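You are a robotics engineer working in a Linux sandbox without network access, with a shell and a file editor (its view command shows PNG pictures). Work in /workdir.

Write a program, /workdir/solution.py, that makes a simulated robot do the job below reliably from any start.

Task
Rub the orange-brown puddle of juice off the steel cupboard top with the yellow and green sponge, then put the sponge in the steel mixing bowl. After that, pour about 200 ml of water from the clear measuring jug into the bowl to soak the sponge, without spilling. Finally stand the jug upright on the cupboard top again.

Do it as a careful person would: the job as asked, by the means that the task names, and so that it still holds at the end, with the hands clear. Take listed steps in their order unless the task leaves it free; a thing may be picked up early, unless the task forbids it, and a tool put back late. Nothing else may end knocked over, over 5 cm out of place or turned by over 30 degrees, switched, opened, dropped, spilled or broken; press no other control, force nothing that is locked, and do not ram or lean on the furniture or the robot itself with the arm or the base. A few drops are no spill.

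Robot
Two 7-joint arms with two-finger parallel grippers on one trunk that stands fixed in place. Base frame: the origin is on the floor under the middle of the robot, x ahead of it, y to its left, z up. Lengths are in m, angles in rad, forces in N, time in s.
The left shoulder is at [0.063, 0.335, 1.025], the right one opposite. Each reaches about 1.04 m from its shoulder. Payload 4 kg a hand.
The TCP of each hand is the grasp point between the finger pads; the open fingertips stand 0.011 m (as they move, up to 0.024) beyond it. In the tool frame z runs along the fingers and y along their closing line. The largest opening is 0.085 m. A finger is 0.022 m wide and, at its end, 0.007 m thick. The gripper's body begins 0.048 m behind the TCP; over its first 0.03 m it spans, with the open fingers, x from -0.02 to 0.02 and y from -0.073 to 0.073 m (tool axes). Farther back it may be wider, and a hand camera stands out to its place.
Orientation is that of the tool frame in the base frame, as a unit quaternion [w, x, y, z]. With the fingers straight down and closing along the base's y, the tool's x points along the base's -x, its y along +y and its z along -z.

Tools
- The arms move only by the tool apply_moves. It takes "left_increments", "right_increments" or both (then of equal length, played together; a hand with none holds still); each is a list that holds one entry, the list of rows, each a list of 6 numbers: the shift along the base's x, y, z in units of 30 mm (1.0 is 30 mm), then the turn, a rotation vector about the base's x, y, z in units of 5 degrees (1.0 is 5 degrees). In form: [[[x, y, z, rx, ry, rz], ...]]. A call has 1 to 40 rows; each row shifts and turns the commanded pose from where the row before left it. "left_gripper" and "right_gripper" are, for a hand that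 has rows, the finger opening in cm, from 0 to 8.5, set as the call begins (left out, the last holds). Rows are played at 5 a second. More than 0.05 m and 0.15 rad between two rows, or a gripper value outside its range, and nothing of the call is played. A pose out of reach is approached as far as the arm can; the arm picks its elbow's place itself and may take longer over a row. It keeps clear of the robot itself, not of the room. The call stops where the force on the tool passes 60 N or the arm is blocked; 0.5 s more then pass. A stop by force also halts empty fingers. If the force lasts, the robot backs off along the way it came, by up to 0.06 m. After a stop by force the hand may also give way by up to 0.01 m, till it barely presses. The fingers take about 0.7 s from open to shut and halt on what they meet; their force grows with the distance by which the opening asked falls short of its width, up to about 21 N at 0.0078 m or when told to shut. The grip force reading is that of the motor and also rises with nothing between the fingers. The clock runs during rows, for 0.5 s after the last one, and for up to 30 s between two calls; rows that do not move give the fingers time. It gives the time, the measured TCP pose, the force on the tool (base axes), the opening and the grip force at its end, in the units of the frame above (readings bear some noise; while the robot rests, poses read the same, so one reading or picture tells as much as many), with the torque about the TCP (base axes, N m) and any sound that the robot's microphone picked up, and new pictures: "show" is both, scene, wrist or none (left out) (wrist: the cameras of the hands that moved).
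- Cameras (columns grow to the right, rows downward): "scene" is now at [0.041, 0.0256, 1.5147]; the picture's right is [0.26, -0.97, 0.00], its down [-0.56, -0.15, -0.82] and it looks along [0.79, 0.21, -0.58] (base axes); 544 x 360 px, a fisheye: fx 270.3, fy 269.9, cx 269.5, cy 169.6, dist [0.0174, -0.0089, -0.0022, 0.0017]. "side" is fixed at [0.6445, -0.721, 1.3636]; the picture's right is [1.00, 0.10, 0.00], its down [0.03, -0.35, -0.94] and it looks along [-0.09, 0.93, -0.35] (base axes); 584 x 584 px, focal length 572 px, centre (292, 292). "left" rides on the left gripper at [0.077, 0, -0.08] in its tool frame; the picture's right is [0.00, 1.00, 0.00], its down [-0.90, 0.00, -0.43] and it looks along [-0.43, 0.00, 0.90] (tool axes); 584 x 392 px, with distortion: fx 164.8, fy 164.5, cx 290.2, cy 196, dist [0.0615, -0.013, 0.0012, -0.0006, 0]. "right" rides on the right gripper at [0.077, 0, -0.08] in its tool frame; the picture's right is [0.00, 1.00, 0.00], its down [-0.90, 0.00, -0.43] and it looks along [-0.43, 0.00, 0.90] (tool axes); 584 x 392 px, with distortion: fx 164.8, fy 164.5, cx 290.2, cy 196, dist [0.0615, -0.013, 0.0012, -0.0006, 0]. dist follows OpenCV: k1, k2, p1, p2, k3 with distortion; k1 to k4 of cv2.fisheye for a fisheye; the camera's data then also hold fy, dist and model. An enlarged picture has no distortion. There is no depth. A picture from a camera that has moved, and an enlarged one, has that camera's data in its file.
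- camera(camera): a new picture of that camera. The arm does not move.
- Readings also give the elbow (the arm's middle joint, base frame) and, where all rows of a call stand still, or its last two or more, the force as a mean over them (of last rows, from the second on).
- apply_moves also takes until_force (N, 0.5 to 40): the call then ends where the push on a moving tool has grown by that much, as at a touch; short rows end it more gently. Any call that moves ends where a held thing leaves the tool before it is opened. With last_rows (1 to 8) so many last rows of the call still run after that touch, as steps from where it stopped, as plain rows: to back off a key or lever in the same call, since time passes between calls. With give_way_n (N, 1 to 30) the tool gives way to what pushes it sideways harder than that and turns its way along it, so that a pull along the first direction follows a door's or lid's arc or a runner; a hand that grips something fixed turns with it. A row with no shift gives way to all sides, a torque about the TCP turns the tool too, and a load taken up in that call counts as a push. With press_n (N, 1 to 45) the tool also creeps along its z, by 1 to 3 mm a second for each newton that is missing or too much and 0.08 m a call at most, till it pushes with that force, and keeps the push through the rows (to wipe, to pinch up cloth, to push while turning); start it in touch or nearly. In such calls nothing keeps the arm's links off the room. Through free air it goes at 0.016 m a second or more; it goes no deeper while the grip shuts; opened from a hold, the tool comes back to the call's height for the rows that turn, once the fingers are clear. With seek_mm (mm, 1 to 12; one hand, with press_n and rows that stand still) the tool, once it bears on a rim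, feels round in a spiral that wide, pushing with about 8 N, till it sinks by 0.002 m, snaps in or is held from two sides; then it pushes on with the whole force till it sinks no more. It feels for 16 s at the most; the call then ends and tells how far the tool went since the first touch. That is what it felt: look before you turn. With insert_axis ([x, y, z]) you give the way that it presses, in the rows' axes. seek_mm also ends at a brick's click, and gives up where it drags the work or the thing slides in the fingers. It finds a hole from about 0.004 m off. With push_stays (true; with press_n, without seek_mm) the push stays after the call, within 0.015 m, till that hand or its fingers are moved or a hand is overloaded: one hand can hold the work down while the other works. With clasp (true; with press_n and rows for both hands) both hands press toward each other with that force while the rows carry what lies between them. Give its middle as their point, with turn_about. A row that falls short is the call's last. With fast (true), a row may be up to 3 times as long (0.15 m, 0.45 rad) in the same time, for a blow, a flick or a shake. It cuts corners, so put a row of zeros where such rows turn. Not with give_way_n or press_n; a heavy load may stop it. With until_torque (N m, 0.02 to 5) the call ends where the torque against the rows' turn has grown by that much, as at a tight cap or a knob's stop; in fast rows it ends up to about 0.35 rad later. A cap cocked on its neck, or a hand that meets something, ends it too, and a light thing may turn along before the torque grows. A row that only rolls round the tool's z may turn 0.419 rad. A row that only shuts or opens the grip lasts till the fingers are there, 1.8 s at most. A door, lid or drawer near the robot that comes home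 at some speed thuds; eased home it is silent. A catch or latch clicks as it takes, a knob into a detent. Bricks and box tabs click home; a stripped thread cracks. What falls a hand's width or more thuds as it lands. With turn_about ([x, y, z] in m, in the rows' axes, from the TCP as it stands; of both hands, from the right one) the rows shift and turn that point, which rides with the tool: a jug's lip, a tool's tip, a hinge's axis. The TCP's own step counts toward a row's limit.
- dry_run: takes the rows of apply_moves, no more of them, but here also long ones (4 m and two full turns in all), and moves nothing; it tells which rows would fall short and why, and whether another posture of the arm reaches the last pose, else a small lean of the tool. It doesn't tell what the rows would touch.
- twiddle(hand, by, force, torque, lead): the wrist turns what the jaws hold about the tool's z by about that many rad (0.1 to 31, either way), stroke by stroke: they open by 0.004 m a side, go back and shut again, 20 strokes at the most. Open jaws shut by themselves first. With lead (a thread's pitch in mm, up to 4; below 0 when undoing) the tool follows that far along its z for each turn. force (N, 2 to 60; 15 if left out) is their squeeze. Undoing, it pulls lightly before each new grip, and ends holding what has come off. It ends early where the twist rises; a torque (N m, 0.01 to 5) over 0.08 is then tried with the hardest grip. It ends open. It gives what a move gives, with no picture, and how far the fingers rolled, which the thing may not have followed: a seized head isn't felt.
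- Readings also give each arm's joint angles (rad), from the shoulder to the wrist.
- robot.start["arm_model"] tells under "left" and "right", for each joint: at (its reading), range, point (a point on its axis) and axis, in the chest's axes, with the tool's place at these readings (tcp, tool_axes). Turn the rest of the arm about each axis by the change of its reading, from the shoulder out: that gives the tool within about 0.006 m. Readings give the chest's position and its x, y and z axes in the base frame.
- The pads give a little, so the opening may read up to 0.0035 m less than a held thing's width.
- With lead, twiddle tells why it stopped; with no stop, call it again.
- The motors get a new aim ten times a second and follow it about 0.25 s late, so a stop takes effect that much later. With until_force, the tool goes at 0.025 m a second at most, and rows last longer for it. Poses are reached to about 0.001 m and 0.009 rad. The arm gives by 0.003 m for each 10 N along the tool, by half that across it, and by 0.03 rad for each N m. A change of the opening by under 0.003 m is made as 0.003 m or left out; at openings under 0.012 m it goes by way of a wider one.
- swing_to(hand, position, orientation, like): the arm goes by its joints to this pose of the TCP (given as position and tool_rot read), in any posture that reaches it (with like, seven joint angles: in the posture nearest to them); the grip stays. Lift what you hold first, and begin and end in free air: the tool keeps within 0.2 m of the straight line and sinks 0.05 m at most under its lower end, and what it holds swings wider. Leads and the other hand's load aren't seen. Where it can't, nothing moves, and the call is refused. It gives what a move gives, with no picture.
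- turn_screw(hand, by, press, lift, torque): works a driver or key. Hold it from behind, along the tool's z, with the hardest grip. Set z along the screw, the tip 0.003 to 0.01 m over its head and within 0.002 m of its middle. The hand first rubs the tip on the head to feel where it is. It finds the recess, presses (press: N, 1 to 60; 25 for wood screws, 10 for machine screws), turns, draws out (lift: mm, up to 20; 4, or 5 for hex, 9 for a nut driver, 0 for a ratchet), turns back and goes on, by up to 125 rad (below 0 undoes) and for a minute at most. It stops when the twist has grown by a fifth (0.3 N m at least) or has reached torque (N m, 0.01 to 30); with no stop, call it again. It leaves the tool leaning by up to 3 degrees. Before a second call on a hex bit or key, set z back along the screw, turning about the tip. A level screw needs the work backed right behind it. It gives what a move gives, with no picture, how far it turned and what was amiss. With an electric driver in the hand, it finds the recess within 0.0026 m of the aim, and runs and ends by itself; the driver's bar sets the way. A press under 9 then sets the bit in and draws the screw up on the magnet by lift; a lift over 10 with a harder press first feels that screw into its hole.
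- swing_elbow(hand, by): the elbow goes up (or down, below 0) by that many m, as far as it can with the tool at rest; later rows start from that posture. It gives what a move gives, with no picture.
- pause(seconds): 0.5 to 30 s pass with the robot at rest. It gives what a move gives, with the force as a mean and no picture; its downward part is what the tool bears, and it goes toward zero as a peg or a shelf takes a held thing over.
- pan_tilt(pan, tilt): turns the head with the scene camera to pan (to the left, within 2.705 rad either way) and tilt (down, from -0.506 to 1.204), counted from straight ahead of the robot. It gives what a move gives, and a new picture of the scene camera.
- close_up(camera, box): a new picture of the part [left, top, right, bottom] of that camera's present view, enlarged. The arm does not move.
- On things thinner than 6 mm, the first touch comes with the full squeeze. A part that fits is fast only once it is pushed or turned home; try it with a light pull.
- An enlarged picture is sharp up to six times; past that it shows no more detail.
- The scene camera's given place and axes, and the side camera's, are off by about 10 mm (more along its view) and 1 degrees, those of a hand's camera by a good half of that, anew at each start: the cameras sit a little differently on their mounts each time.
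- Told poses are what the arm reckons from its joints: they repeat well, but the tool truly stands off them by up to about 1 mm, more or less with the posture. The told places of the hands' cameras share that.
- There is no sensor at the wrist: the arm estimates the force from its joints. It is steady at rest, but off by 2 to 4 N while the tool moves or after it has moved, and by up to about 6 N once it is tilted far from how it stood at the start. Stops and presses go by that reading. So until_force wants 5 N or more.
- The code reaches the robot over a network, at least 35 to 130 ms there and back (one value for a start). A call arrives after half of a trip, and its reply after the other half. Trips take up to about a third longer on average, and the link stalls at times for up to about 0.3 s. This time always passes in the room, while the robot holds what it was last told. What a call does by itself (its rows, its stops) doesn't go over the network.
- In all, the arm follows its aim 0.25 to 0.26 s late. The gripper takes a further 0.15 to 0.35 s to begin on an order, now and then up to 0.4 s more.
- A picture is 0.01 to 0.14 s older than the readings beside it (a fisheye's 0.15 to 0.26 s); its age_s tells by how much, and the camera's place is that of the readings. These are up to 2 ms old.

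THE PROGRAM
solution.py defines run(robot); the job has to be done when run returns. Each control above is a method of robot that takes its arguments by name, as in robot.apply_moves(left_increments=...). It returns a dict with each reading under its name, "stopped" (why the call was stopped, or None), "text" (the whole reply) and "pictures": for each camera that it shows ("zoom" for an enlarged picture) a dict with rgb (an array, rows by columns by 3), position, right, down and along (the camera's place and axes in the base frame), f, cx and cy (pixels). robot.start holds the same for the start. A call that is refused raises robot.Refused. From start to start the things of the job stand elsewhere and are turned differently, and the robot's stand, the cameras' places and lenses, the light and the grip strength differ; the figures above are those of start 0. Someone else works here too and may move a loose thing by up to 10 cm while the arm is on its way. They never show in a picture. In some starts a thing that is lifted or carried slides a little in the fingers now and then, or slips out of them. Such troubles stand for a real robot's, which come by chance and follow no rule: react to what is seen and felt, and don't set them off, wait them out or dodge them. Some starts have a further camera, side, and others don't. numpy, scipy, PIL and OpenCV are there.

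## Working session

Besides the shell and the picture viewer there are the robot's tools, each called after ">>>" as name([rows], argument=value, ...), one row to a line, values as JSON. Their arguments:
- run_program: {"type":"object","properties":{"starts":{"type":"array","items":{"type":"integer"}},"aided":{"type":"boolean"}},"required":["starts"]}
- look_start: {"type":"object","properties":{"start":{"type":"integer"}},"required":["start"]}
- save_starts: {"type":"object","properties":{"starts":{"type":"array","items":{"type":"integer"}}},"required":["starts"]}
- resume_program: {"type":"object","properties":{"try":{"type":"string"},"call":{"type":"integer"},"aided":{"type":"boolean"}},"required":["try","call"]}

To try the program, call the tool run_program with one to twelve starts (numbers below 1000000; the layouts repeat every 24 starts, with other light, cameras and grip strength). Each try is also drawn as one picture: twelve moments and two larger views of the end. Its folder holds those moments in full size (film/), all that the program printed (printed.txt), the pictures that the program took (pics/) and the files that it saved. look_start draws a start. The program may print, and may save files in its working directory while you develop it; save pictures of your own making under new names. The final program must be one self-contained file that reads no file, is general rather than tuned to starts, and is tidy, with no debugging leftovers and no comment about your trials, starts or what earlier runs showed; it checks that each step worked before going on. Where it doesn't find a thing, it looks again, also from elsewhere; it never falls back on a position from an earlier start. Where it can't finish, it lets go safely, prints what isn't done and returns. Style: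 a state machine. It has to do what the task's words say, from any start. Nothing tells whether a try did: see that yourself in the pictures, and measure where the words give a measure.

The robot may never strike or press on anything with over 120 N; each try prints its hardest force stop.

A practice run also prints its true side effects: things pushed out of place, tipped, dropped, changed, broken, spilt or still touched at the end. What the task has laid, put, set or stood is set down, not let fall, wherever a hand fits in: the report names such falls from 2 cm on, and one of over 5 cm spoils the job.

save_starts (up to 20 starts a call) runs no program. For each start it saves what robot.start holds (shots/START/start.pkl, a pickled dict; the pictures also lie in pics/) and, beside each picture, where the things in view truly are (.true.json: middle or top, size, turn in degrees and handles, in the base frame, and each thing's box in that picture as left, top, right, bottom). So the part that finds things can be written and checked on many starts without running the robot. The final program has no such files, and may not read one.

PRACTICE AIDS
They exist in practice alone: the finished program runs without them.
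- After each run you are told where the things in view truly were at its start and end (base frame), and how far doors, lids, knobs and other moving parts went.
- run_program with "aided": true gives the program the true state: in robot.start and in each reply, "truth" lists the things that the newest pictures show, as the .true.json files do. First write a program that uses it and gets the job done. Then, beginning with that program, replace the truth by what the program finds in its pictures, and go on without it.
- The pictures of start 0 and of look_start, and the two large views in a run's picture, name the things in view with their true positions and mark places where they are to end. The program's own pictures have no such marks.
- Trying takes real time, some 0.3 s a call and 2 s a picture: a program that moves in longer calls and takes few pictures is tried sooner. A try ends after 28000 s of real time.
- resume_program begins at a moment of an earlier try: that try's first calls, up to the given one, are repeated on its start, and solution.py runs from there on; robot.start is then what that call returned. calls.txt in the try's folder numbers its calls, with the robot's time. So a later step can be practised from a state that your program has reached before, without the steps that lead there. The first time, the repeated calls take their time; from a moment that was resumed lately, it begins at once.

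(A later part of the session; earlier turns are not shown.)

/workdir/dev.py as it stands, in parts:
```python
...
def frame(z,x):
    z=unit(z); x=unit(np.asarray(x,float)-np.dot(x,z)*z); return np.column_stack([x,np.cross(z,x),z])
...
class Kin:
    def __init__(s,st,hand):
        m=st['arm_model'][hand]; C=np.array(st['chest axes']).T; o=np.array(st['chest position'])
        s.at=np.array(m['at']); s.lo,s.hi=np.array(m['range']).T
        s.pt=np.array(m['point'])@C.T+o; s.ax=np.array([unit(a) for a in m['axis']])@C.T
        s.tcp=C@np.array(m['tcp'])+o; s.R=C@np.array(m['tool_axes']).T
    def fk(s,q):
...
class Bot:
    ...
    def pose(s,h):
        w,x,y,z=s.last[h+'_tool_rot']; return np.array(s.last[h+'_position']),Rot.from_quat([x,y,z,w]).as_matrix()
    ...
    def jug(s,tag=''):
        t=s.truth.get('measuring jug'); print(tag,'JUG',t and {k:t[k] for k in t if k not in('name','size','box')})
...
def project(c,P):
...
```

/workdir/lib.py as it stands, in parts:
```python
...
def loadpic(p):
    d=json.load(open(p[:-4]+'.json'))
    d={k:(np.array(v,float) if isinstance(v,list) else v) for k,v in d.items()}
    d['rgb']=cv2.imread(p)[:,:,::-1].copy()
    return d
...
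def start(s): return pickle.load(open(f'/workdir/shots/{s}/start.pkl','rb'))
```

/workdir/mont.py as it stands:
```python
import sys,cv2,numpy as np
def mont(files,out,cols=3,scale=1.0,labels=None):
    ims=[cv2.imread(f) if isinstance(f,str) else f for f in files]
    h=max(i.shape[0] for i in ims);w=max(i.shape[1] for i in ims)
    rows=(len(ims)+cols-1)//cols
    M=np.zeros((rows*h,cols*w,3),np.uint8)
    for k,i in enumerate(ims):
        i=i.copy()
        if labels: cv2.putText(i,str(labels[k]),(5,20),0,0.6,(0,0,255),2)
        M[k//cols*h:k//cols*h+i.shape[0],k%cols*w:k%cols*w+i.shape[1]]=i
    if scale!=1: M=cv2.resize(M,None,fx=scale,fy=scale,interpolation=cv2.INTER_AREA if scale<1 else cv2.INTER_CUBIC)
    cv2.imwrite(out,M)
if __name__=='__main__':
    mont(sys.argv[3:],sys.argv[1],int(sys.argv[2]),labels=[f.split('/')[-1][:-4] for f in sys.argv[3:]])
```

```bash
cd /workdir; for d in $(ls -d runs/*|tail -3); do cat $d/printed.txt | sed -E "s/ q \[.*el \[[^]]*\]//; s/ z \[[^]]*\] x \[[^]]*\]//; s/'corners.*'top/top/; s/ T \[[^]]*\]//" | cut -c1-150 ; done; python3 mont.py v/a.png 5 $(for d in $(ls -d runs/*|tail -3); do ls $d/pics/*zoom.png; done) ; python3 -c "
import cv2;i=cv2.imread('v/a.png');cv2.imwrite('v/a.png',cv2.resize(i,None,fx=0.6,fy=0.6,interpolation=cv2.INTER_AREA))"
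```

```text
puddle [ 0.54080992 -0.06725823  0.9       ]
90.63713836669922 60.37310028076172 26.281410217285156
swing to [ 0.55 -0.2   1.15] [ 0.34  0.49  0.17  0.88 -0.08  1.78 -2.89]
at t 20.6 p [ 0.7327 -0.1637  0.9289] F [0.4, -1.8, -1.1] None w 0.0851 0.0 {}
grip t 24.4 p [ 0.7326 -0.1635  0.934 ] F [0.6, -2.4, 4.9] [0.1, -1.87, 3.54] w 0.0244 19.7 {}
lift t 25.9 p [ 0.7308 -0.165   0.9638] F [-0.5, -1.1, -1.4] None w 0.0235 18.3 {}
{'name': 'sponge', 'centre': [0.73, -0.165, 0.941], top_z': 0.961}
over t 30.0 p [ 0.5407 -0.1562  0.9375] F [0.4, 0.2, 3.7] [0.34, 0.15, 4.24] w 0.0241 19.0 {}
press t 32.6 p [ 0.541  -0.1566  0.9336] F [0.0, 0.2, 7.1] [0.04, 0.46, 6.33] w 0.0244 20.0 {}
{'name': 'sponge', 'centre': [0.54, -0.157, 0.917], top_z': 0.933}
stroke t 36.0 p [0.5409 0.0092 0.931 ] F [-0.2, -5.5, 8.8] None w 0.0244 19.7 {}
{'name': 'sponge', 'centre': [0.541, 0.008, 0.916], top_z': 0.933}
stroke t 39.4 p [ 0.5402 -0.1535  0.9307] F [-1.1, 3.5, 8.6] None w 0.0244 19.8 {}
{'name': 'sponge', 'centre': [0.54, -0.153, 0.916], top_z': 0.934}
stroke t 43.1 p [ 0.5609 -0.0032  0.9303] F [1.2, -7.3, 8.0] None w 0.0244 19.3 {}
{'name': 'sponge', 'centre': [0.561, -0.005, 0.916], top_z': 0.934}
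up t 46.8 p [ 0.5592 -0.0031  0.9448] F [-0.6, -0.2, -1.3] [-0.5, -0.22, -1.38] w 0.0235 17.7 {}
down t 50.5 p [ 0.5585 -0.005   0.9632] F [-0.3, -0.9, -2.0] [-0.35, -0.97, -2.07] w 0.0235 18.1 {}
up t 53.7 p [ 0.5586 -0.0058  0.9723] F [-0.5, 0.5, -1.3] [-0.61, 0.55, -1.31] w 0.0235 18.3 {}
down t 57.1 p [ 0.558  -0.0069  0.9858] F [-0.3, 0.2, -0.2] [-0.33, 0.19, -0.22] w 0.0235 17.9 {}
up t 60.1 p [ 0.5573 -0.0075  0.989 ] F [0.8, 0.5, -0.7] [0.73, 0.53, -0.76] w 0.0235 17.7 {}
down t 63.4 p [ 0.5564 -0.0086  0.9984] F [-0.2, -0.1, -2.2] [-0.23, -0.04, -2.14] w 0.0235 18.0 {}
up t 66.2 p [ 0.5564 -0.0086  0.9983] F [0.2, -0.5, -2.1] [0.15, -0.5, -2.11] w 0.0235 17.9 {}
down t 69.2 p [ 0.5566 -0.0095  1.0031] F [0.1, -0.5, -2.3] [0.12, -0.52, -2.27] w 0.0235 18.3 {}
puddle [ 0.53211406 -0.05305561  0.9       ]
60.41512680053711 89.16284942626953 102.3194465637207
swing to [ 0.55 -0.2   1.15] [ 0.28  0.49  0.05  0.87 -0.02  1.78  1.54]
at t 11.8 p [ 0.6693 -0.0261  1.0009] F [2.8, -1.4, -2.5] None w 0.0851 0.0 {}
grip t 14.2 p [ 0.669  -0.0262  1.0009] F [1.9, -0.2, 0.4] [1.84, -0.24, 0.37] w 0.0483 0.1 {}
lift t 15.3 p [ 0.6699 -0.0237  0.9986] F [-0.1, -1.1, 1.2] None w 0.0481 0.0 {}
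{'name': 'sponge', 'centre': [0.698, 0.014, 0.916], top_z': 0.932}
over t 19.5 p [ 0.5321 -0.1434  0.9364] F [1.8, -0.3, 1.2] [1.73, -0.59, 1.24] w 0.0483 0.0 {}
press t 22.1 p [ 0.5316 -0.1434  0.926 ] F [1.0, -1.2, 1.9] [1.34, -0.08, 1.58] w 0.0481 0.1 {}
{'name': 'sponge', 'centre': [0.698, 0.014, 0.916], top_z': 0.932}
stroke t 26.0 p [0.5324 0.0367 0.921 ] F [1.6, -4.1, 6.5] None w 0.0488 0.9 {}
{'name': 'sponge', 'centre': [0.698, 0.014, 0.916], top_z': 0.932}
stroke t 29.6 p [ 0.5318 -0.1426  0.9209] F [0.6, 0.8, 2.7] None w 0.0488 0.0 {}
{'name': 'sponge', 'centre': [0.698, 0.014, 0.916], top_z': 0.932}
stroke t 36.9 p [ 0.5126 -0.1417  0.921 ] F [-0.3, 0.7, 5.6] None w 0.0483 0.7 {}
{'name': 'sponge', 'centre': [0.698, 0.014, 0.916], top_z': 0.932}
up t 44.0 p [ 0.5126 -0.1425  1.02  ] F [1.2, -2.7, 1.6] [1.27, -2.71, 1.57] w 0.0483 0.1 {}
down t 49.6 p [ 0.5124 -0.1412  1.0209] F [0.8, -2.2, 0.1] [0.91, -2.16, 0.11] w 0.0483 0.0 {}
up t 54.8 p [ 0.5127 -0.1427  1.0212] F [0.9, -2.0, 0.5] [0.84, -2.02, 0.47] w 0.0483 0.2 {}
down t 60.1 p [ 0.5125 -0.141   1.021 ] F [1.2, -1.3, 0.9] [1.18, -1.28, 0.9] w 0.0483 0.0 {}
up t 65.5 p [ 0.5124 -0.1418  1.0209] F [1.2, -0.9, 1.2] [1.25, -0.9, 1.26] w 0.0483 0.0 {}
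down t 71.0 p [ 0.5126 -0.1421  1.0211] F [1.0, -0.5, 1.4] [1.09, -0.44, 1.36] w 0.0481 0.0 {}
up t 76.5 p [ 0.5126 -0.1415  1.0211] F [-0.7, 2.0, -0.3] [-0.64, 1.97, -0.33] w 0.0483 0.1 {}
down t 81.7 p [ 0.5129 -0.1409  1.0213] F [1.3, 0.1, 0.7] [1.19, 0.06, 0.67] w 0.0483 0.0 {}
puddle [-0.32939143  0.59946209  0.9       ]
90.0 60.0 90.0
swing to [ 0.55 -0.2   1.15] [ 0.28  0.49  0.05  0.87 -0.02  1.78 -1.81]
at t 16.4 p [ 0.5734 -0.2432  0.9284] F [-0.3, -0.1, 0.4] None w 0.0853 0.1 {}
grip t 19.0 p [ 0.5737 -0.2434  0.9315] F [0.0, 0.3, 3.2] [-0.34, -0.02, 2.48] w 0.0425 8.3 {}
lift t 20.2 p [ 0.5736 -0.2432  0.9751] F [0.3, 1.9, -1.2] None w 0.0421 7.0 {}
{'name': 'sponge', 'centre': [0.573, -0.243, 0.956], top_z': 0.974}
over t 26.9 p [0.1695 0.0956 0.9753] F [0.1, 0.9, 0.0] None w 0.0421 6.9 {}
STOPPED apply_moves stopped in row 5 (right hand): the arm was blocked (arm near the robot's body); the commanded pose is now the measured one
press t 28.4 p [0.169  0.0953 0.9586] F [0.1, 0.7, 0.1] [-0.57, 0.91, -0.92] w 0.0421 6.6 {}
{'name': 'sponge', 'centre': [0.17, 0.096, 0.939], top_z': 0.957}
stroke t 29.9 p [0.1675 0.0966 0.9576] F [-0.5, 0.3, 0.3] None w 0.0421 6.7 {}
{'name': 'sponge', 'centre': [0.168, 0.097, 0.938], top_z': 0.956}
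stroke t 31.5 p [0.1675 0.0966 0.9576] F [-0.5, 0.3, 0.3] None w 0.0421 7.5 {}
{'name': 'sponge', 'centre': [0.168, 0.097, 0.938], top_z': 0.956}
stroke t 34.4 p [0.1675 0.0516 0.9383] F [-0.2, 1.1, 0.0] None w 0.0421 7.2 {}
{'name': 'sponge', 'centre': [0.168, 0.052, 0.919], top_z': 0.937}
up t 37.9 p [0.1678 0.0515 0.9522] F [-0.2, -0.4, -0.2] [-0.35, -0.4, -0.27] w 0.0421 6.3 {}
down t 40.7 p [0.1678 0.0515 0.9522] F [-0.4, -0.4, -0.3] [-0.35, -0.4, -0.3] w 0.0421 7.1 {}
up t 43.5 p [0.1678 0.0515 0.9522] F [-0.5, -0.3, -0.2] [-0.36, -0.4, -0.3] w 0.0421 6.6 {}
down t 46.3 p [0.1678 0.0515 0.9522] F [-0.3, -0.3, -0.3] [-0.38, -0.42, -0.29] w 0.0421 7.1 {}
up t 49.0 p [0.1678 0.0515 0.9522] F [-0.5, -0.2, -0.4] [-0.36, -0.41, -0.3] w 0.0421 7.2 {}
down t 51.9 p [0.1678 0.0515 0.9522] F [-0.4, -0.2, -0.3] [-0.36, -0.39, -0.3] w 0.0421 6.5 {}
up t 54.8 p [0.1678 0.0515 0.9522] F [-0.4, -0.4, -0.2] [-0.36, -0.39, -0.31] w 0.0421 7.2 {}
down t 57.5 p [0.1678 0.0515 0.9522] F [-0.3, -0.2, -0.2] [-0.38, -0.38, -0.32] w 0.0421 7.1 {}
```

```bash
cd /workdir; python3 mont.py v/a.png 5 $(ls runs/010_start0/pics/*zoom.png) ; python3 -c "
import cv2;i=cv2.imread('v/a.png');cv2.imwrite('v/a.png',cv2.resize(i,None,fx=0.65,fy=0.65,interpolation=cv2.INTER_AREA))"
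```

```text
(no output)
```

View /workdir/v/a.png

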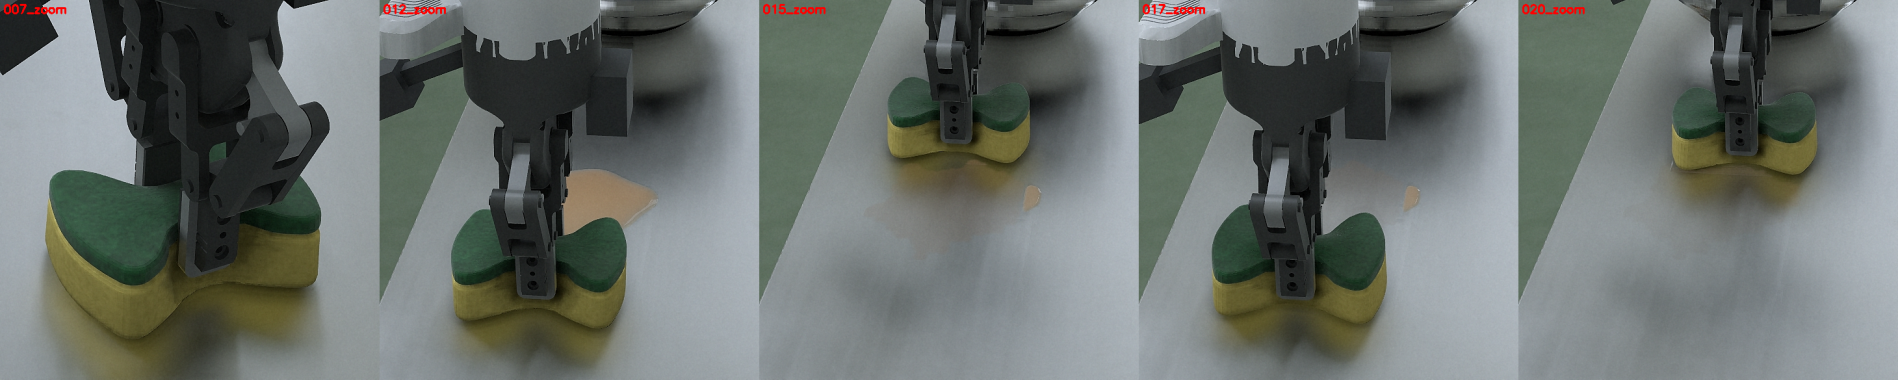

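```bash
cd /workdir; cat > ov.py <<'E'
from lib import *
from dev import frame
from mont import mont
def hand_spheres(w):
    h=w/2; tip=0.024-0.013*(w/0.085)**2
    S=[]
    for s in(-1,1):
        for x in(-0.006,0.006):
            S+=[(x,s*(h+0.004),tip-0.005,0.005),(x,s*(h+0.005),tip-0.018,0.006),(x,s*(h+0.007),tip-0.032,0.007),(x,s*(h+0.024),tip-0.051,0.008)]
        S+=[(0,s*(0.04+0.3*h),tip-0.072,0.014),(0,s*(0.052+0.2*h),-0.073,0.013),(0,s*(0.004+0.7*h),-0.04,0.017)]
    S+=[(0,0,-0.085,0.038),(0,0,-0.12,0.045),(0,0,-0.16,0.047),(0,0,-0.21,0.047),(0,0,-0.26,0.047),(0,0,-0.31,0.055)]
    S+=[(0.088,0,-0.092,0.024),(0.06,0,-0.115,0.016),(-0.055,0,-0.105,0.025),(0.062,0.025,-0.16,0.026),(0.062,-0.025,-0.16,0.026)]
    return np.array(S)
ims=[]
for f,p,z,x,w in[('runs/007_start10/pics/025_zoom.png',[0.7472,-0.2016,0.9944],[0.674,0.361,-0.644],[0.57,0.30,0.765],0.0103),('runs/007_start10/pics/006_zoom.png',[0.6612,-0.1496,1.0297],[0.022,0.01,-1],[-0.469,0.883,0],0.0055),('runs/007_start10/pics/046_zoom.png',[0.7182,-0.0526,1.0775],[0.707,-0.04,-0.706],[0.704,-0.055,0.708],0.0055)]:
    c=loadpic(f); R=frame(z,x); S=hand_spheres(w); P=S[:,:3]@R.T+p; uv=project(c,P); im=c['rgb'][:,:,::-1].copy()
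    for u,q,s in zip(uv,P,S): cv2.circle(im,(int(u[0]),int(u[1])),int(s[3]*c['f']/((q-c['position'])@c['along'])),(0,255,255),1)
    ims.append(im)
mont(ims,'v/a.png',3)
E
python3 ov.py
```

```text
(no output)
```

View /workdir/v/a.png

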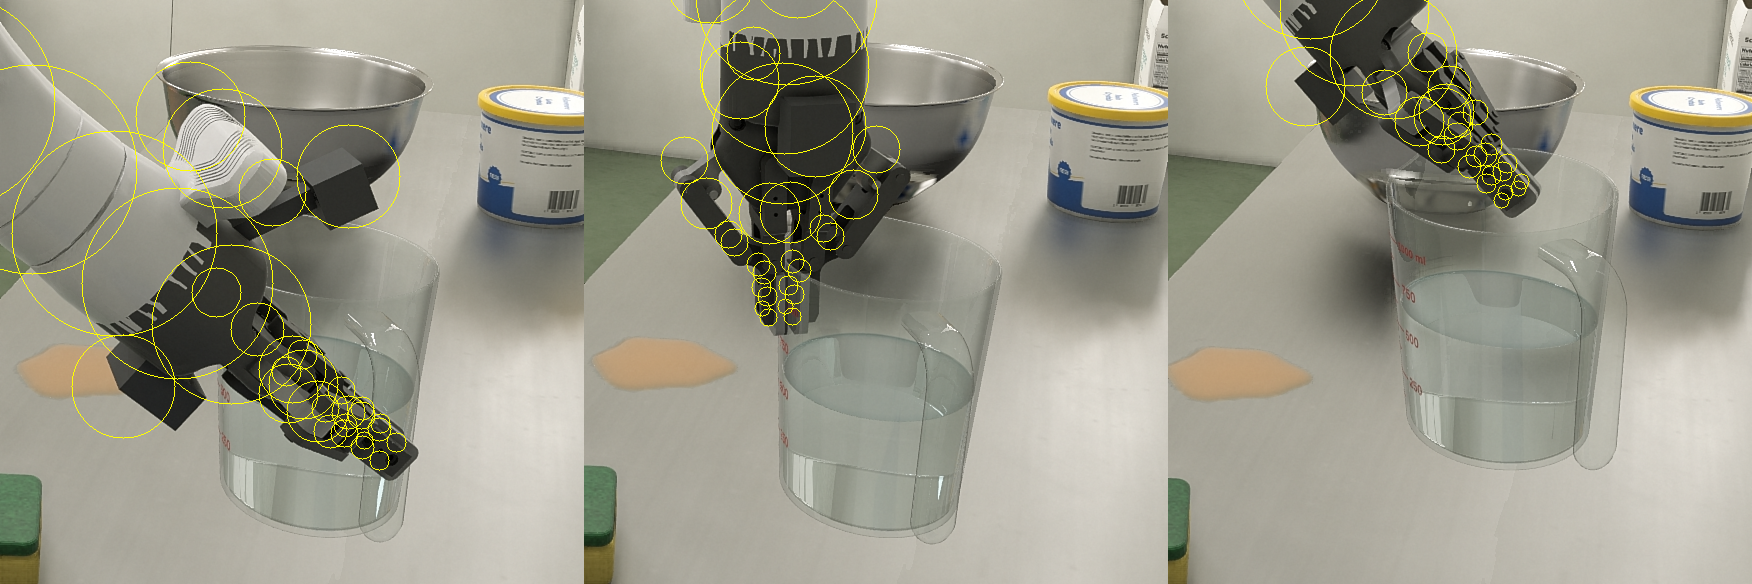

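```bash
mkdir -p /workdir/src; cd /workdir; cat > src/a_geometry.py <<'E'
"""Wipe up the juice, put the sponge in the bowl, pour 200 ml on it, stand the jug down.

Parts: geometry and cameras, finding things, planning, driving the robot, the state machine.
Lengths are in m and angles in rad, in the base frame; volumes are in ml.
"""
import itertools

import cv2
import numpy as np
from scipy import ndimage
from scipy.optimize import brentq
from scipy.spatial.transform import Rotation

# ------------------------------------------------------------------ sizes of the things

TOP_Z = 0.90                                # the cupboard top
TOP_LENGTH, TOP_DEPTH = 1.59, 0.576
SPONGE = np.array([0.090, 0.060, 0.032])
BOWL_R, BOWL_H = 0.128, 0.125
BOWL_WALL = np.array([[0.0, 0.004], [0.045, 0.004], [0.075, 0.020], [0.100, 0.048],
                      [0.115, 0.085], [0.122, 0.122], [0.130, 0.125]])   # radius, height

# The jug's frame: origin under its axis, x toward the spout, z up.
JUG_H, JUG_RIM_R, JUG_FOOT_R, JUG_WALL, JUG_FLOOR = 0.145, 0.060, 0.054, 0.002, 0.003
JUG_LIP = np.array([0.0735, 0.0, 0.144])
HANDLE_R = 0.0955                           # from the axis to the middle of the handle's bar

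POUR_ML = 200.0
HANDS = ("left", "right")
UP = np.array([0.0, 0.0, 1.0])
DEG = np.pi / 180


# ------------------------------------------------------------------ geometry

def unit(v):
    v = np.asarray(v, float)
    return v / np.maximum(np.linalg.norm(v, axis=-1, keepdims=True), 1e-12)


def heading(angle):
    """Level unit vector(s) at this angle from the base's x."""
    angle = np.asarray(angle, float)
    return np.stack([np.cos(angle), np.sin(angle), np.zeros_like(angle)], -1)


def bearing(v):
    return np.arctan2(v[..., 1], v[..., 0])


def wrap(angle, period=2 * np.pi):
    return (angle + period / 2) % period - period / 2


def turn(vector):
    """Rotation matrix of a rotation vector."""
    return Rotation.from_rotvec(np.asarray(vector, float)).as_matrix()


def turn_of(matrix):
    """Rotation vector of a rotation matrix."""
    return Rotation.from_matrix(matrix).as_rotvec()


def at_height(point, z):
    return np.array([point[0], point[1], z], float)


def level_distance(a, b):
    return float(np.hypot(a[0] - b[0], a[1] - b[1]))


def circle(radius, z, count):
    return heading(np.linspace(0, 2 * np.pi, count, endpoint=False)) * radius + UP * z


class Pose:
    """A place and its axes (as columns)."""

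    def __init__(self, p, R=None):
        self.p = np.asarray(p, float)
        self.R = np.eye(3) if R is None else np.asarray(R, float)

    def __mul__(self, other):
        return Pose(self.R @ other.p + self.p, self.R @ other.R)

    def inverse(self):
        return Pose(-self.R.T @ self.p, self.R.T)

    def apply(self, points):
        return np.asarray(points, float) @ self.R.T + self.p

    def shifted(self, shift):
        return Pose(self.p + shift, self.R)

    def back(self, distance):
        """Drawn back along its own z."""
        return Pose(self.p - distance * self.R[:, 2], self.R)

    @property
    def yaw(self):
        return float(bearing(self.R[:, 0]))

    @property
    def tilt(self):
        return float(np.arccos(np.clip(self.R[2, 2], -1, 1)))


def standing(place, yaw):
    """The pose of a thing that stands upright on the top."""
    return Pose(at_height(place, TOP_Z), turn(UP * yaw))


def aim(azimuth, pitch):
    """Tool axes that point along azimuth and down by pitch, the camera on the upper side."""
    z = heading(azimuth) * np.cos(pitch) - UP * np.sin(pitch)
    x = heading(azimuth) * np.sin(pitch) + UP * np.cos(pitch)
    return np.column_stack([x, np.cross(z, x), z])


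# ------------------------------------------------------------------ cameras

class View:
    """One picture with its camera. `fix` corrects the camera's told place, in its own axes."""

    def __init__(self, picture, fix=None):
        self.rgb = np.ascontiguousarray(picture["rgb"], np.uint8)
        self.height, self.width = self.rgb.shape[:2]
        axes = np.column_stack([picture["right"], picture["down"], picture["along"]])
        self.told = Pose(picture["position"], turn(turn_of(axes)))
        self.pose = self.told if fix is None else self.told * fix
        self.f = np.array([picture["f"], picture.get("fy", picture["f"])], float)
        self.centre = np.array([picture["cx"], picture["cy"]], float)
        self.model = picture.get("model")
        self.dist = np.array(picture.get("dist", np.zeros(5)), float)
        self.hidden = np.zeros((self.height, self.width), bool)    # covered by the robot
        self.grey = cv2.cvtColor(self.rgb, cv2.COLOR_RGB2GRAY).astype(np.float32)

    def _bend(self, x, y):
        k1, k2, p1, p2, k3 = self.dist
        r2 = np.minimum(x * x + y * y, 3.6)
        scale = 1 + r2 * (k1 + r2 * (k2 + r2 * k3))
        return scale, 2 * p1 * x * y + p2 * (r2 + 2 * x * x), p1 * (r2 + 2 * y * y) + 2 * p2 * x * y

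    def _fisheye_scale(self, angle):
        return 1 + sum(k * angle ** (2 * i + 2) for i, k in enumerate(self.dist))

    def project(self, points):
        """Pixels of points; far outside the picture for what the camera can't see."""
        q = (np.asarray(points, float) - self.pose.p) @ self.pose.R
        x, y, z = q[..., 0], q[..., 1], q[..., 2]
        if self.model == "fisheye":
            r = np.maximum(np.hypot(x, y), 1e-9)
            angle = np.arctan2(r, z)
            scale = angle * self._fisheye_scale(np.minimum(angle, 1.3)) / r
            x, y = x * scale, y * scale
        else:
            x, y = x / np.maximum(z, 1e-4), y / np.maximum(z, 1e-4)
            if self.model == "radial":
                scale, dx, dy = self._bend(x, y)
                x, y = x * scale + dx, y * scale + dy
        pixels = np.stack([x, y], -1) * self.f + self.centre
        return np.where((z > 0.005)[..., None], np.clip(pixels, -9000, 9000), -9000.0)

    def rays(self, pixels):
        u, v = np.moveaxis((np.asarray(pixels, float) - self.centre) / self.f, -1, 0)
        x, y, z = u, v, np.ones_like(u)
        if self.model == "fisheye":
            angle = bent = np.maximum(np.hypot(u, v), 1e-9)
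            for _ in range(6):
                angle = bent / self._fisheye_scale(angle)
            x, y, z = u * np.sin(angle) / bent, v * np.sin(angle) / bent, np.cos(angle)
        elif self.model == "radial":
            for _ in range(10):
                scale, dx, dy = self._bend(x, y)
                x, y = (u - dx) / scale, (v - dy) / scale
        return unit(np.stack([x, y, z], -1) @ self.pose.R.T)

    def on_level(self, pixels, z):
        """Where the pixels' rays meet the level plane at z."""
        rays = self.rays(pixels)
        return self.pose.p + rays * ((z - self.pose.p[2]) / np.minimum(rays[..., 2], -1e-3))[..., None]

    def sample(self, image, pixels):
        """Values of an image of this view's size at any array of pixels."""
        flat = pixels.reshape(-1, 2).astype(np.float32)
        grid = np.resize(flat, (-(-len(flat) // 1024), 1024, 2))
        values = cv2.remap(image, grid, None, cv2.INTER_LINEAR, borderMode=cv2.BORDER_REPLICATE)
        return values.reshape((-1,) + image.shape[2:])[:len(flat)].reshape(pixels.shape[:-1] + image.shape[2:])

    def sees(self, pixels):
        """Which pixels lie in the picture and are not covered by the robot."""
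        u, v = np.moveaxis(np.rint(pixels).astype(int), -1, 0)
        inside = (u >= 2) & (u < self.width - 2) & (v >= 2) & (v < self.height - 2)
        return inside & ~self.hidden[np.clip(v, 0, self.height - 1), np.clip(u, 0, self.width - 1)]

    def pixel_size(self, point):
        """The length that a pixel covers at that point."""
        return float(np.linalg.norm(np.asarray(point) - self.pose.p) / self.f[0])

    def hide(self, centres, radii):
        """Marks the pixels whose rays meet one of these spheres."""
        v, u = np.mgrid[0:self.height:4, 0:self.width:4]
        rays = self.rays(np.stack([u + 1.5, v + 1.5], -1))
        offsets = centres - self.pose.p
        reach = np.sqrt(np.maximum((offsets ** 2).sum(1) - radii ** 2, 1e-6))
        met = (rays @ offsets.T > reach).any(-1)
        self.hidden |= np.kron(met, np.ones((4, 4), bool))[:self.height, :self.width]
E
cat > src/c_planning.py <<'E'


# ------------------------------------------------------------------ the arms' shape and motion

def hand_spheres(opening):
    """Spheres (x, y, z, radius) that cover a hand and its wrist, in the tool frame."""
    half, tip = opening / 2, 0.024 - 0.013 * (opening / 0.085) ** 2
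    spheres = [(0, 0, -0.085, 0.038), (0, 0, -0.120, 0.045), (0, 0, -0.160, 0.047),
               (0, 0, -0.210, 0.047), (0, 0, -0.260, 0.047), (0, 0, -0.310, 0.055),
               (0.088, 0, -0.092, 0.024), (-0.046, 0, -0.084, 0.021), (-0.046, 0, -0.106, 0.021)]
    for side in (-1, 1):
        spheres += [(0.062, side * 0.025, -0.160, 0.026),
                    (0, side * (0.040 + 0.3 * half), tip - 0.072, 0.014),
                    (0, side * (0.052 + 0.2 * half), -0.073, 0.013),
                    (0, side * (0.004 + 0.7 * half), -0.040, 0.017)]
        for x in (-0.006, 0.006):
            spheres += [(x, side * (half + 0.004), tip - 0.005, 0.005),
                        (x, side * (half + 0.005), tip - 0.018, 0.006),
                        (x, side * (half + 0.007), tip - 0.032, 0.007),
                        (x, side * (half + 0.024), tip - 0.051, 0.008)]
    return np.array(spheres, float)


class Arm:
    """One arm's kinematics. The methods work on many postures (rows of Q) at once."""

    def __init__(self, start, name):
        model = start["arm_model"][name]
        chest = Pose(start["chest position"], np.array(start["chest axes"], float).T)
        self.low, self.high = np.array(model["range"], float).T
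        self._take(chest.apply(model["point"]), unit(model["axis"]) @ chest.R.T,
                   chest * Pose(model["tcp"], np.array(model["tool_axes"], float).T))
        p, R, points, axes = self.forward(-np.array([model["at"]], float))
        self._take(points[0], axes[0], Pose(p[0], R[0]))          # now counted from all joints at 0
        self.shoulder = at_height(self.points[0], self.points[1, 2])
        self.upper, self.fore, self.hand = np.diff([*self.points[[1, 3, 5], 2], self.tool.p[2]])
        self.sign = np.sign(self.axes[:, 1] + self.axes[:, 2])

    def _take(self, points, axes, tool):
        self.points, self.axes, self.tool = points, axes, Pose(tool.p, turn(turn_of(tool.R)))
        self._cross = np.cross(np.eye(3), axes[:, None, :])
        self._cross2 = self._cross @ self._cross

    def forward(self, Q):
        """Tool places and axes, and the joints' places and axes."""
        R, t = np.broadcast_to(np.eye(3), (len(Q), 3, 3)), np.zeros((len(Q), 3))
        points, axes = [], []
        for i, angle in enumerate(Q.T[:, :, None, None]):
            points.append(R @ self.points[i] + t)
            axes.append(R @ self.axes[i])
            R = R @ (np.eye(3) + np.sin(angle) * self._cross[i] + (1 - np.cos(angle)) * self._cross2[i])
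            t = points[-1] - R @ self.points[i]
        return R @ self.tool.p + t, R @ self.tool.R, np.stack(points, 1), np.stack(axes, 1)

    def tool_at(self, q):
        p, R, _, _ = self.forward(np.array([q], float))
        return Pose(p[0], R[0])

    def follow(self, Q, p, R, rounds=3):
        """The postures nearest to Q that put the tool at p, R, and what is left of the error."""
        for i in range(rounds + 1):
            now_p, now_R, points, axes = self.forward(Q)
            error = np.hstack([p - now_p, 0.3 * turn_of(R @ now_R.transpose(0, 2, 1))])
            if i < rounds:
                Jt = np.concatenate([np.cross(axes, now_p[:, None] - points), 0.3 * axes], 2)
                step = (Jt @ np.linalg.solve(Jt.transpose(0, 2, 1) @ Jt + 2e-4 * np.eye(6), error[..., None]))[..., 0]
                step *= np.minimum(1, 0.4 / np.maximum(np.abs(step).max(1, keepdims=True), 1e-9))
                Q = np.clip(Q + step, self.low, self.high)
        return Q, np.linalg.norm(error, axis=1)

    def elbow_up(self, p, R, flip):
        """Postures for tool poses with the elbow on top; flip picks the wrist's other solution."""
        wrist = p - self.hand * R[:, :, 2] - self.shoulder
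        a, b = self.upper, self.fore
        d = np.clip(np.linalg.norm(wrist, axis=1), 0.15, a + b - 0.002)
        q4 = np.pi - np.arccos((a * a + b * b - d * d) / (2 * a * b))
        q2 = np.arccos(unit(wrist)[:, 2]) - np.arccos((a * a + d * d - b * b) / (2 * a * d))
        forearm = Rotation.from_euler("ZY", np.column_stack([bearing(wrist), q2 + q4])).as_matrix()
        M = forearm.transpose(0, 2, 1) @ R @ self.tool.R.T
        q5 = wrap(np.arctan2(M[:, 1, 2], M[:, 0, 2]) + np.pi * flip)
        q6 = np.arccos(np.clip(M[:, 2, 2], -1, 1)) * (1 - 2 * flip)
        q7 = wrap(np.arctan2(M[:, 2, 1], -M[:, 2, 0]) + np.pi * flip)
        Q = np.column_stack([bearing(wrist), q2, 0 * q2, q4, q5, q6, q7]) * self.sign
        return np.clip(Q, self.low, self.high)

    def spheres(self, Q, carried, count=4):
        """Centres and radii of spheres that cover the links and `carried` (tool frame)."""
        p, R, points, _ = self.forward(Q)
        share = np.linspace(0, 1, count, endpoint=False)[None, :, None]
        links = [points[:, [i]] * (1 - share) + points[:, [i + 2]] * share for i in (1, 3)]
        centres = np.concatenate([carried[:, :3] @ R.transpose(0, 2, 1) + p[:, None], *links], 1)
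        return centres, np.concatenate([carried[:, 3], np.full(2 * count, 0.055)])


def distance_to_line(r, z, line):
    """Distance of points (r, z) from a polyline."""
    best = np.inf
    for (r0, z0), (dr, dz) in zip(line[:-1], np.diff(line, axis=0)):
        share = np.clip(((r - r0) * dr + (z - z0) * dz) / (dr * dr + dz * dz), 0, 1)
        best = np.minimum(best, np.hypot(r - r0 - share * dr, z - z0 - share * dz))
    return best


def distance_to_post(points, place, radius, top):
    side = np.hypot(points[..., 0] - place[0], points[..., 1] - place[1]) - radius
    above = points[..., 2] - top
    return np.hypot(np.maximum(side, 0), np.maximum(above, 0)) + np.minimum(np.maximum(side, above), 0)


class World:
    """What is known to stand where."""

    def __init__(self):
        self.top = None         # pose: the middle of the top's front edge, x toward the wall
        self.bowl = None        # place
        self.jug = None         # pose
        self.posts = []         # other tall things: place, radius, top

    def clearance(self, centres, radii, ignore=()):
        """For each set of spheres, its least distance from everything not ignored."""
        gaps = [distance_to_post(centres, (0, 0), 0.07, 1.6)]
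        gaps += [distance_to_post(centres, *post) for post in self.posts]
        if "top" not in ignore:
            gaps.append(centres[..., 2] - TOP_Z + 0.01)
        if self.top is not None:
            gaps.append(TOP_DEPTH + 0.01 - (centres - self.top.p) @ self.top.R[:, 0])
        if self.bowl is not None and "bowl" not in ignore:
            r = np.linalg.norm(centres[..., :2] - self.bowl[:2], axis=-1)
            wall = BOWL_WALL[3:] if "bowl floor" in ignore else BOWL_WALL
            gaps.append(distance_to_line(r, centres[..., 2] - TOP_Z, wall))
        if self.jug is not None and "jug" not in ignore:
            for x, radius in ((0, JUG_RIM_R), (-0.085, 0.018), (0.06, 0.015)):
                gaps.append(distance_to_post(centres, self.jug.apply([x, 0, 0]), radius, TOP_Z + JUG_H))
        return (np.minimum.reduce(gaps) - radii).min(-1)


class Leg:
    """A straight piece of a route: where it ends and what the hand is like on it."""

    def __init__(self, pose, opening, load=None, ignore=(), steps=3):
        self.pose, self.opening, self.load, self.ignore, self.steps = pose, opening, load, ignore, steps

    def spheres(self):
        hand = hand_spheres(self.opening)
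        return hand if self.load is None else np.vstack([hand, self.load])


class Plan:
    """A route that an arm can follow from the posture q, and how awkward it is."""

    def __init__(self, hand, q, legs, cost, **facts):
        self.hand, self.q, self.legs, self.cost = hand, q, legs, cost
        self.poses = [leg.pose for leg in legs]
        self.__dict__.update(facts)


def rate_routes(arm, hand, world, options, q=None):
    """Plans for those options that the arm can follow, the best first.

    An option is (legs, cost, facts); all have legs of like kinds. With q, the routes begin
    at that posture, else at their first leg's pose in whichever posture suits them.
    """
    if not options:
        return []
    places = np.array([[leg.pose.p for leg in legs] for legs, _, _ in options])
    axes = np.array([[leg.pose.R for leg in legs] for legs, _, _ in options])
    wrists = np.linalg.norm(places - arm.hand * axes[..., 2] - arm.shoulder, axis=-1)
    which = np.flatnonzero(wrists.max(1) < arm.upper + arm.fore - 0.004)
    if not len(which):
        return []
    if q is None:
        flip, which = np.repeat([0, 1], len(which)), np.tile(which, 2)
        p, R = places[which, 0], axes[which, 0]
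        Q, _ = arm.follow(arm.elbow_up(p, R, flip), p, R, 6)
    else:
        Q = np.tile(q, (len(which), 1))
        p, R, _, _ = arm.forward(Q)
    first, cost = Q, np.zeros((3, len(which)))       # the worst for joints, clearance and speed
    for i, kind in enumerate(options[0][0]):
        loads = np.array([options[k][0][i].spheres() for k in which])
        shift = places[which, i] - p
        spin = turn_of(axes[which, i] @ R.transpose(0, 2, 1))
        good = np.ones(len(which), bool)
        for share in np.linspace(0, 1, kind.steps + 1)[1:]:
            now_p, now_R, before = p + share * shift, turn(share * spin) @ R, Q
            Q, error = arm.follow(Q, now_p, now_R)
            centres, radii = arm.spheres(Q, loads[0])
            centres[:, :loads.shape[1]] = loads[..., :3] @ now_R.transpose(0, 2, 1) + now_p[:, None]
            gap = world.clearance(centres, radii, kind.ignore)
            slack = np.minimum(Q - arm.low, arm.high - Q)
            hurry = np.abs(Q - before).max(1) / (0.1 + (np.linalg.norm(spin, axis=1)
                                                        + 4 * np.linalg.norm(shift, axis=1)) / kind.steps)
            good &= (error < 0.003) & (gap > 0.004) & (slack.min(1) > 0.02)
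            cost = np.maximum(cost, [(np.maximum(1 - slack / JOINT_COMFORT, 0) ** 2).sum(1) * 3,
                                     np.maximum(1 - gap / 0.035, 0) ** 2 * 3, np.maximum(hurry - 1.2, 0)])
        p, R = places[which, i][good], axes[which, i][good]
        which, Q, first, cost = which[good], Q[good], first[good], cost[:, good]
        if not len(which):
            return []
    plans = [Plan(hand, q0, options[k][0], c + options[k][1], **options[k][2])
             for k, q0, c in zip(which, first, cost.sum(0))]
    return sorted(plans, key=lambda plan: plan.cost)


JOINT_COMFORT = np.array([1.0, 0.5, 1.5, 0.6, 1.0, 0.35, 1.0])     # liked distance from the joints' ends
E
cat > t1.py <<'E'
import sys,pickle,time
exec(open('src/a_geometry.py').read()); exec(open('src/c_planning.py').read())
st=pickle.load(open('shots/0/start.pkl','rb'))
for h in HANDS:
    a=Arm(st,h); print(a.sign,a.shoulder,a.upper,a.fore,a.hand); q=np.array(st[h+'_joint angles']); T=a.tool_at(q); print(T.p,st[h+'_position'])
    Q=a.elbow_up(T.p[None],T.R[None],np.array([0])); print(Q.round(2),a.follow(Q,T.p[None],T.R[None],0)[1])
    Q=a.elbow_up(T.p[None],T.R[None],np.array([1])); print(Q.round(2),a.follow(Q,T.p[None],T.R[None],0)[1])
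a=Arm(st,'right'); print(a.tool_at([1.176, 1.044, 1.187, 0.387, -0.248, 0.894, 0.218]).p,[0.7054,0.2725,1.2383])
E
python3 t1.py; python3 -c "
from lib import *
for s in range(24):
    d=start(s); print(s,d['left_joint angles'],d['right_joint angles'])" | sed -n '1p;6p;9p;10p;17p;21p'
```

```text
[-1.  1.  1.  1.  1.  1.  1.] [0.06   0.3298 1.0249] 0.4207344362388279 0.31435366611194127 0.3094999771486009
[0.33437176 0.17121477 1.23600823] [0.3346, 0.1717, 1.2359]
[[ 0.52  0.04  0.    1.2  -0.    1.89  2.62]] [0.00139407]
[[ 0.52  0.04  0.    1.2   3.05 -1.89 -0.52]] [0.03682491]
[ 1.  1. -1.  1. -1.  1. -1.] [ 0.06   -0.3302  1.0249] 0.4207574326860939 0.31439480280350374 0.3095009408412084
[ 0.36509998 -0.09025589  1.23567271] [0.3648, -0.0904, 1.2355]
[[ 0.67  0.23 -0.    0.99 -0.    1.93  2.48]] [0.00134448]
[[ 0.67  0.23 -0.    0.99  3.05 -1.93 -0.67]] [0.03655177]
[0.70496704 0.27292326 1.2385725 ] [0.7054, 0.2725, 1.2383]
0 [0.508, 0.045, -0.012, 1.201, 0.0, 1.895, 2.623] [0.578, 0.23, -0.126, 0.984, 0.03, 1.93, 2.452]
5 [0.433, 0.035, -0.082, 1.211, 0.003, 1.892, 2.628] [-0.082, 0.133, 0.682, 1.127, -0.089, 1.911, -2.412]
8 [0.618, -0.112, 0.202, 1.279, 0.024, 1.972, 2.735] [-0.513, 0.478, 0.075, 0.606, -0.04, 2.053, -2.581]
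9 [-1.459, -0.218, -1.042, 1.309, -0.202, 1.934, -2.787] [0.822, 0.457, -0.002, 0.639, 0.002, 2.042, 2.318]
16 [0.906, 0.442, 0.218, 0.67, -0.103, 2.037, 2.386] [-1.297, -0.246, -0.764, 1.37, -0.182, 1.944, -2.66]
20 [0.813, -0.122, 0.37, 1.203, 0.049, 2.049, 2.717] [0.773, 0.349, 0.037, 0.81, -0.014, 1.981, 2.398]
```

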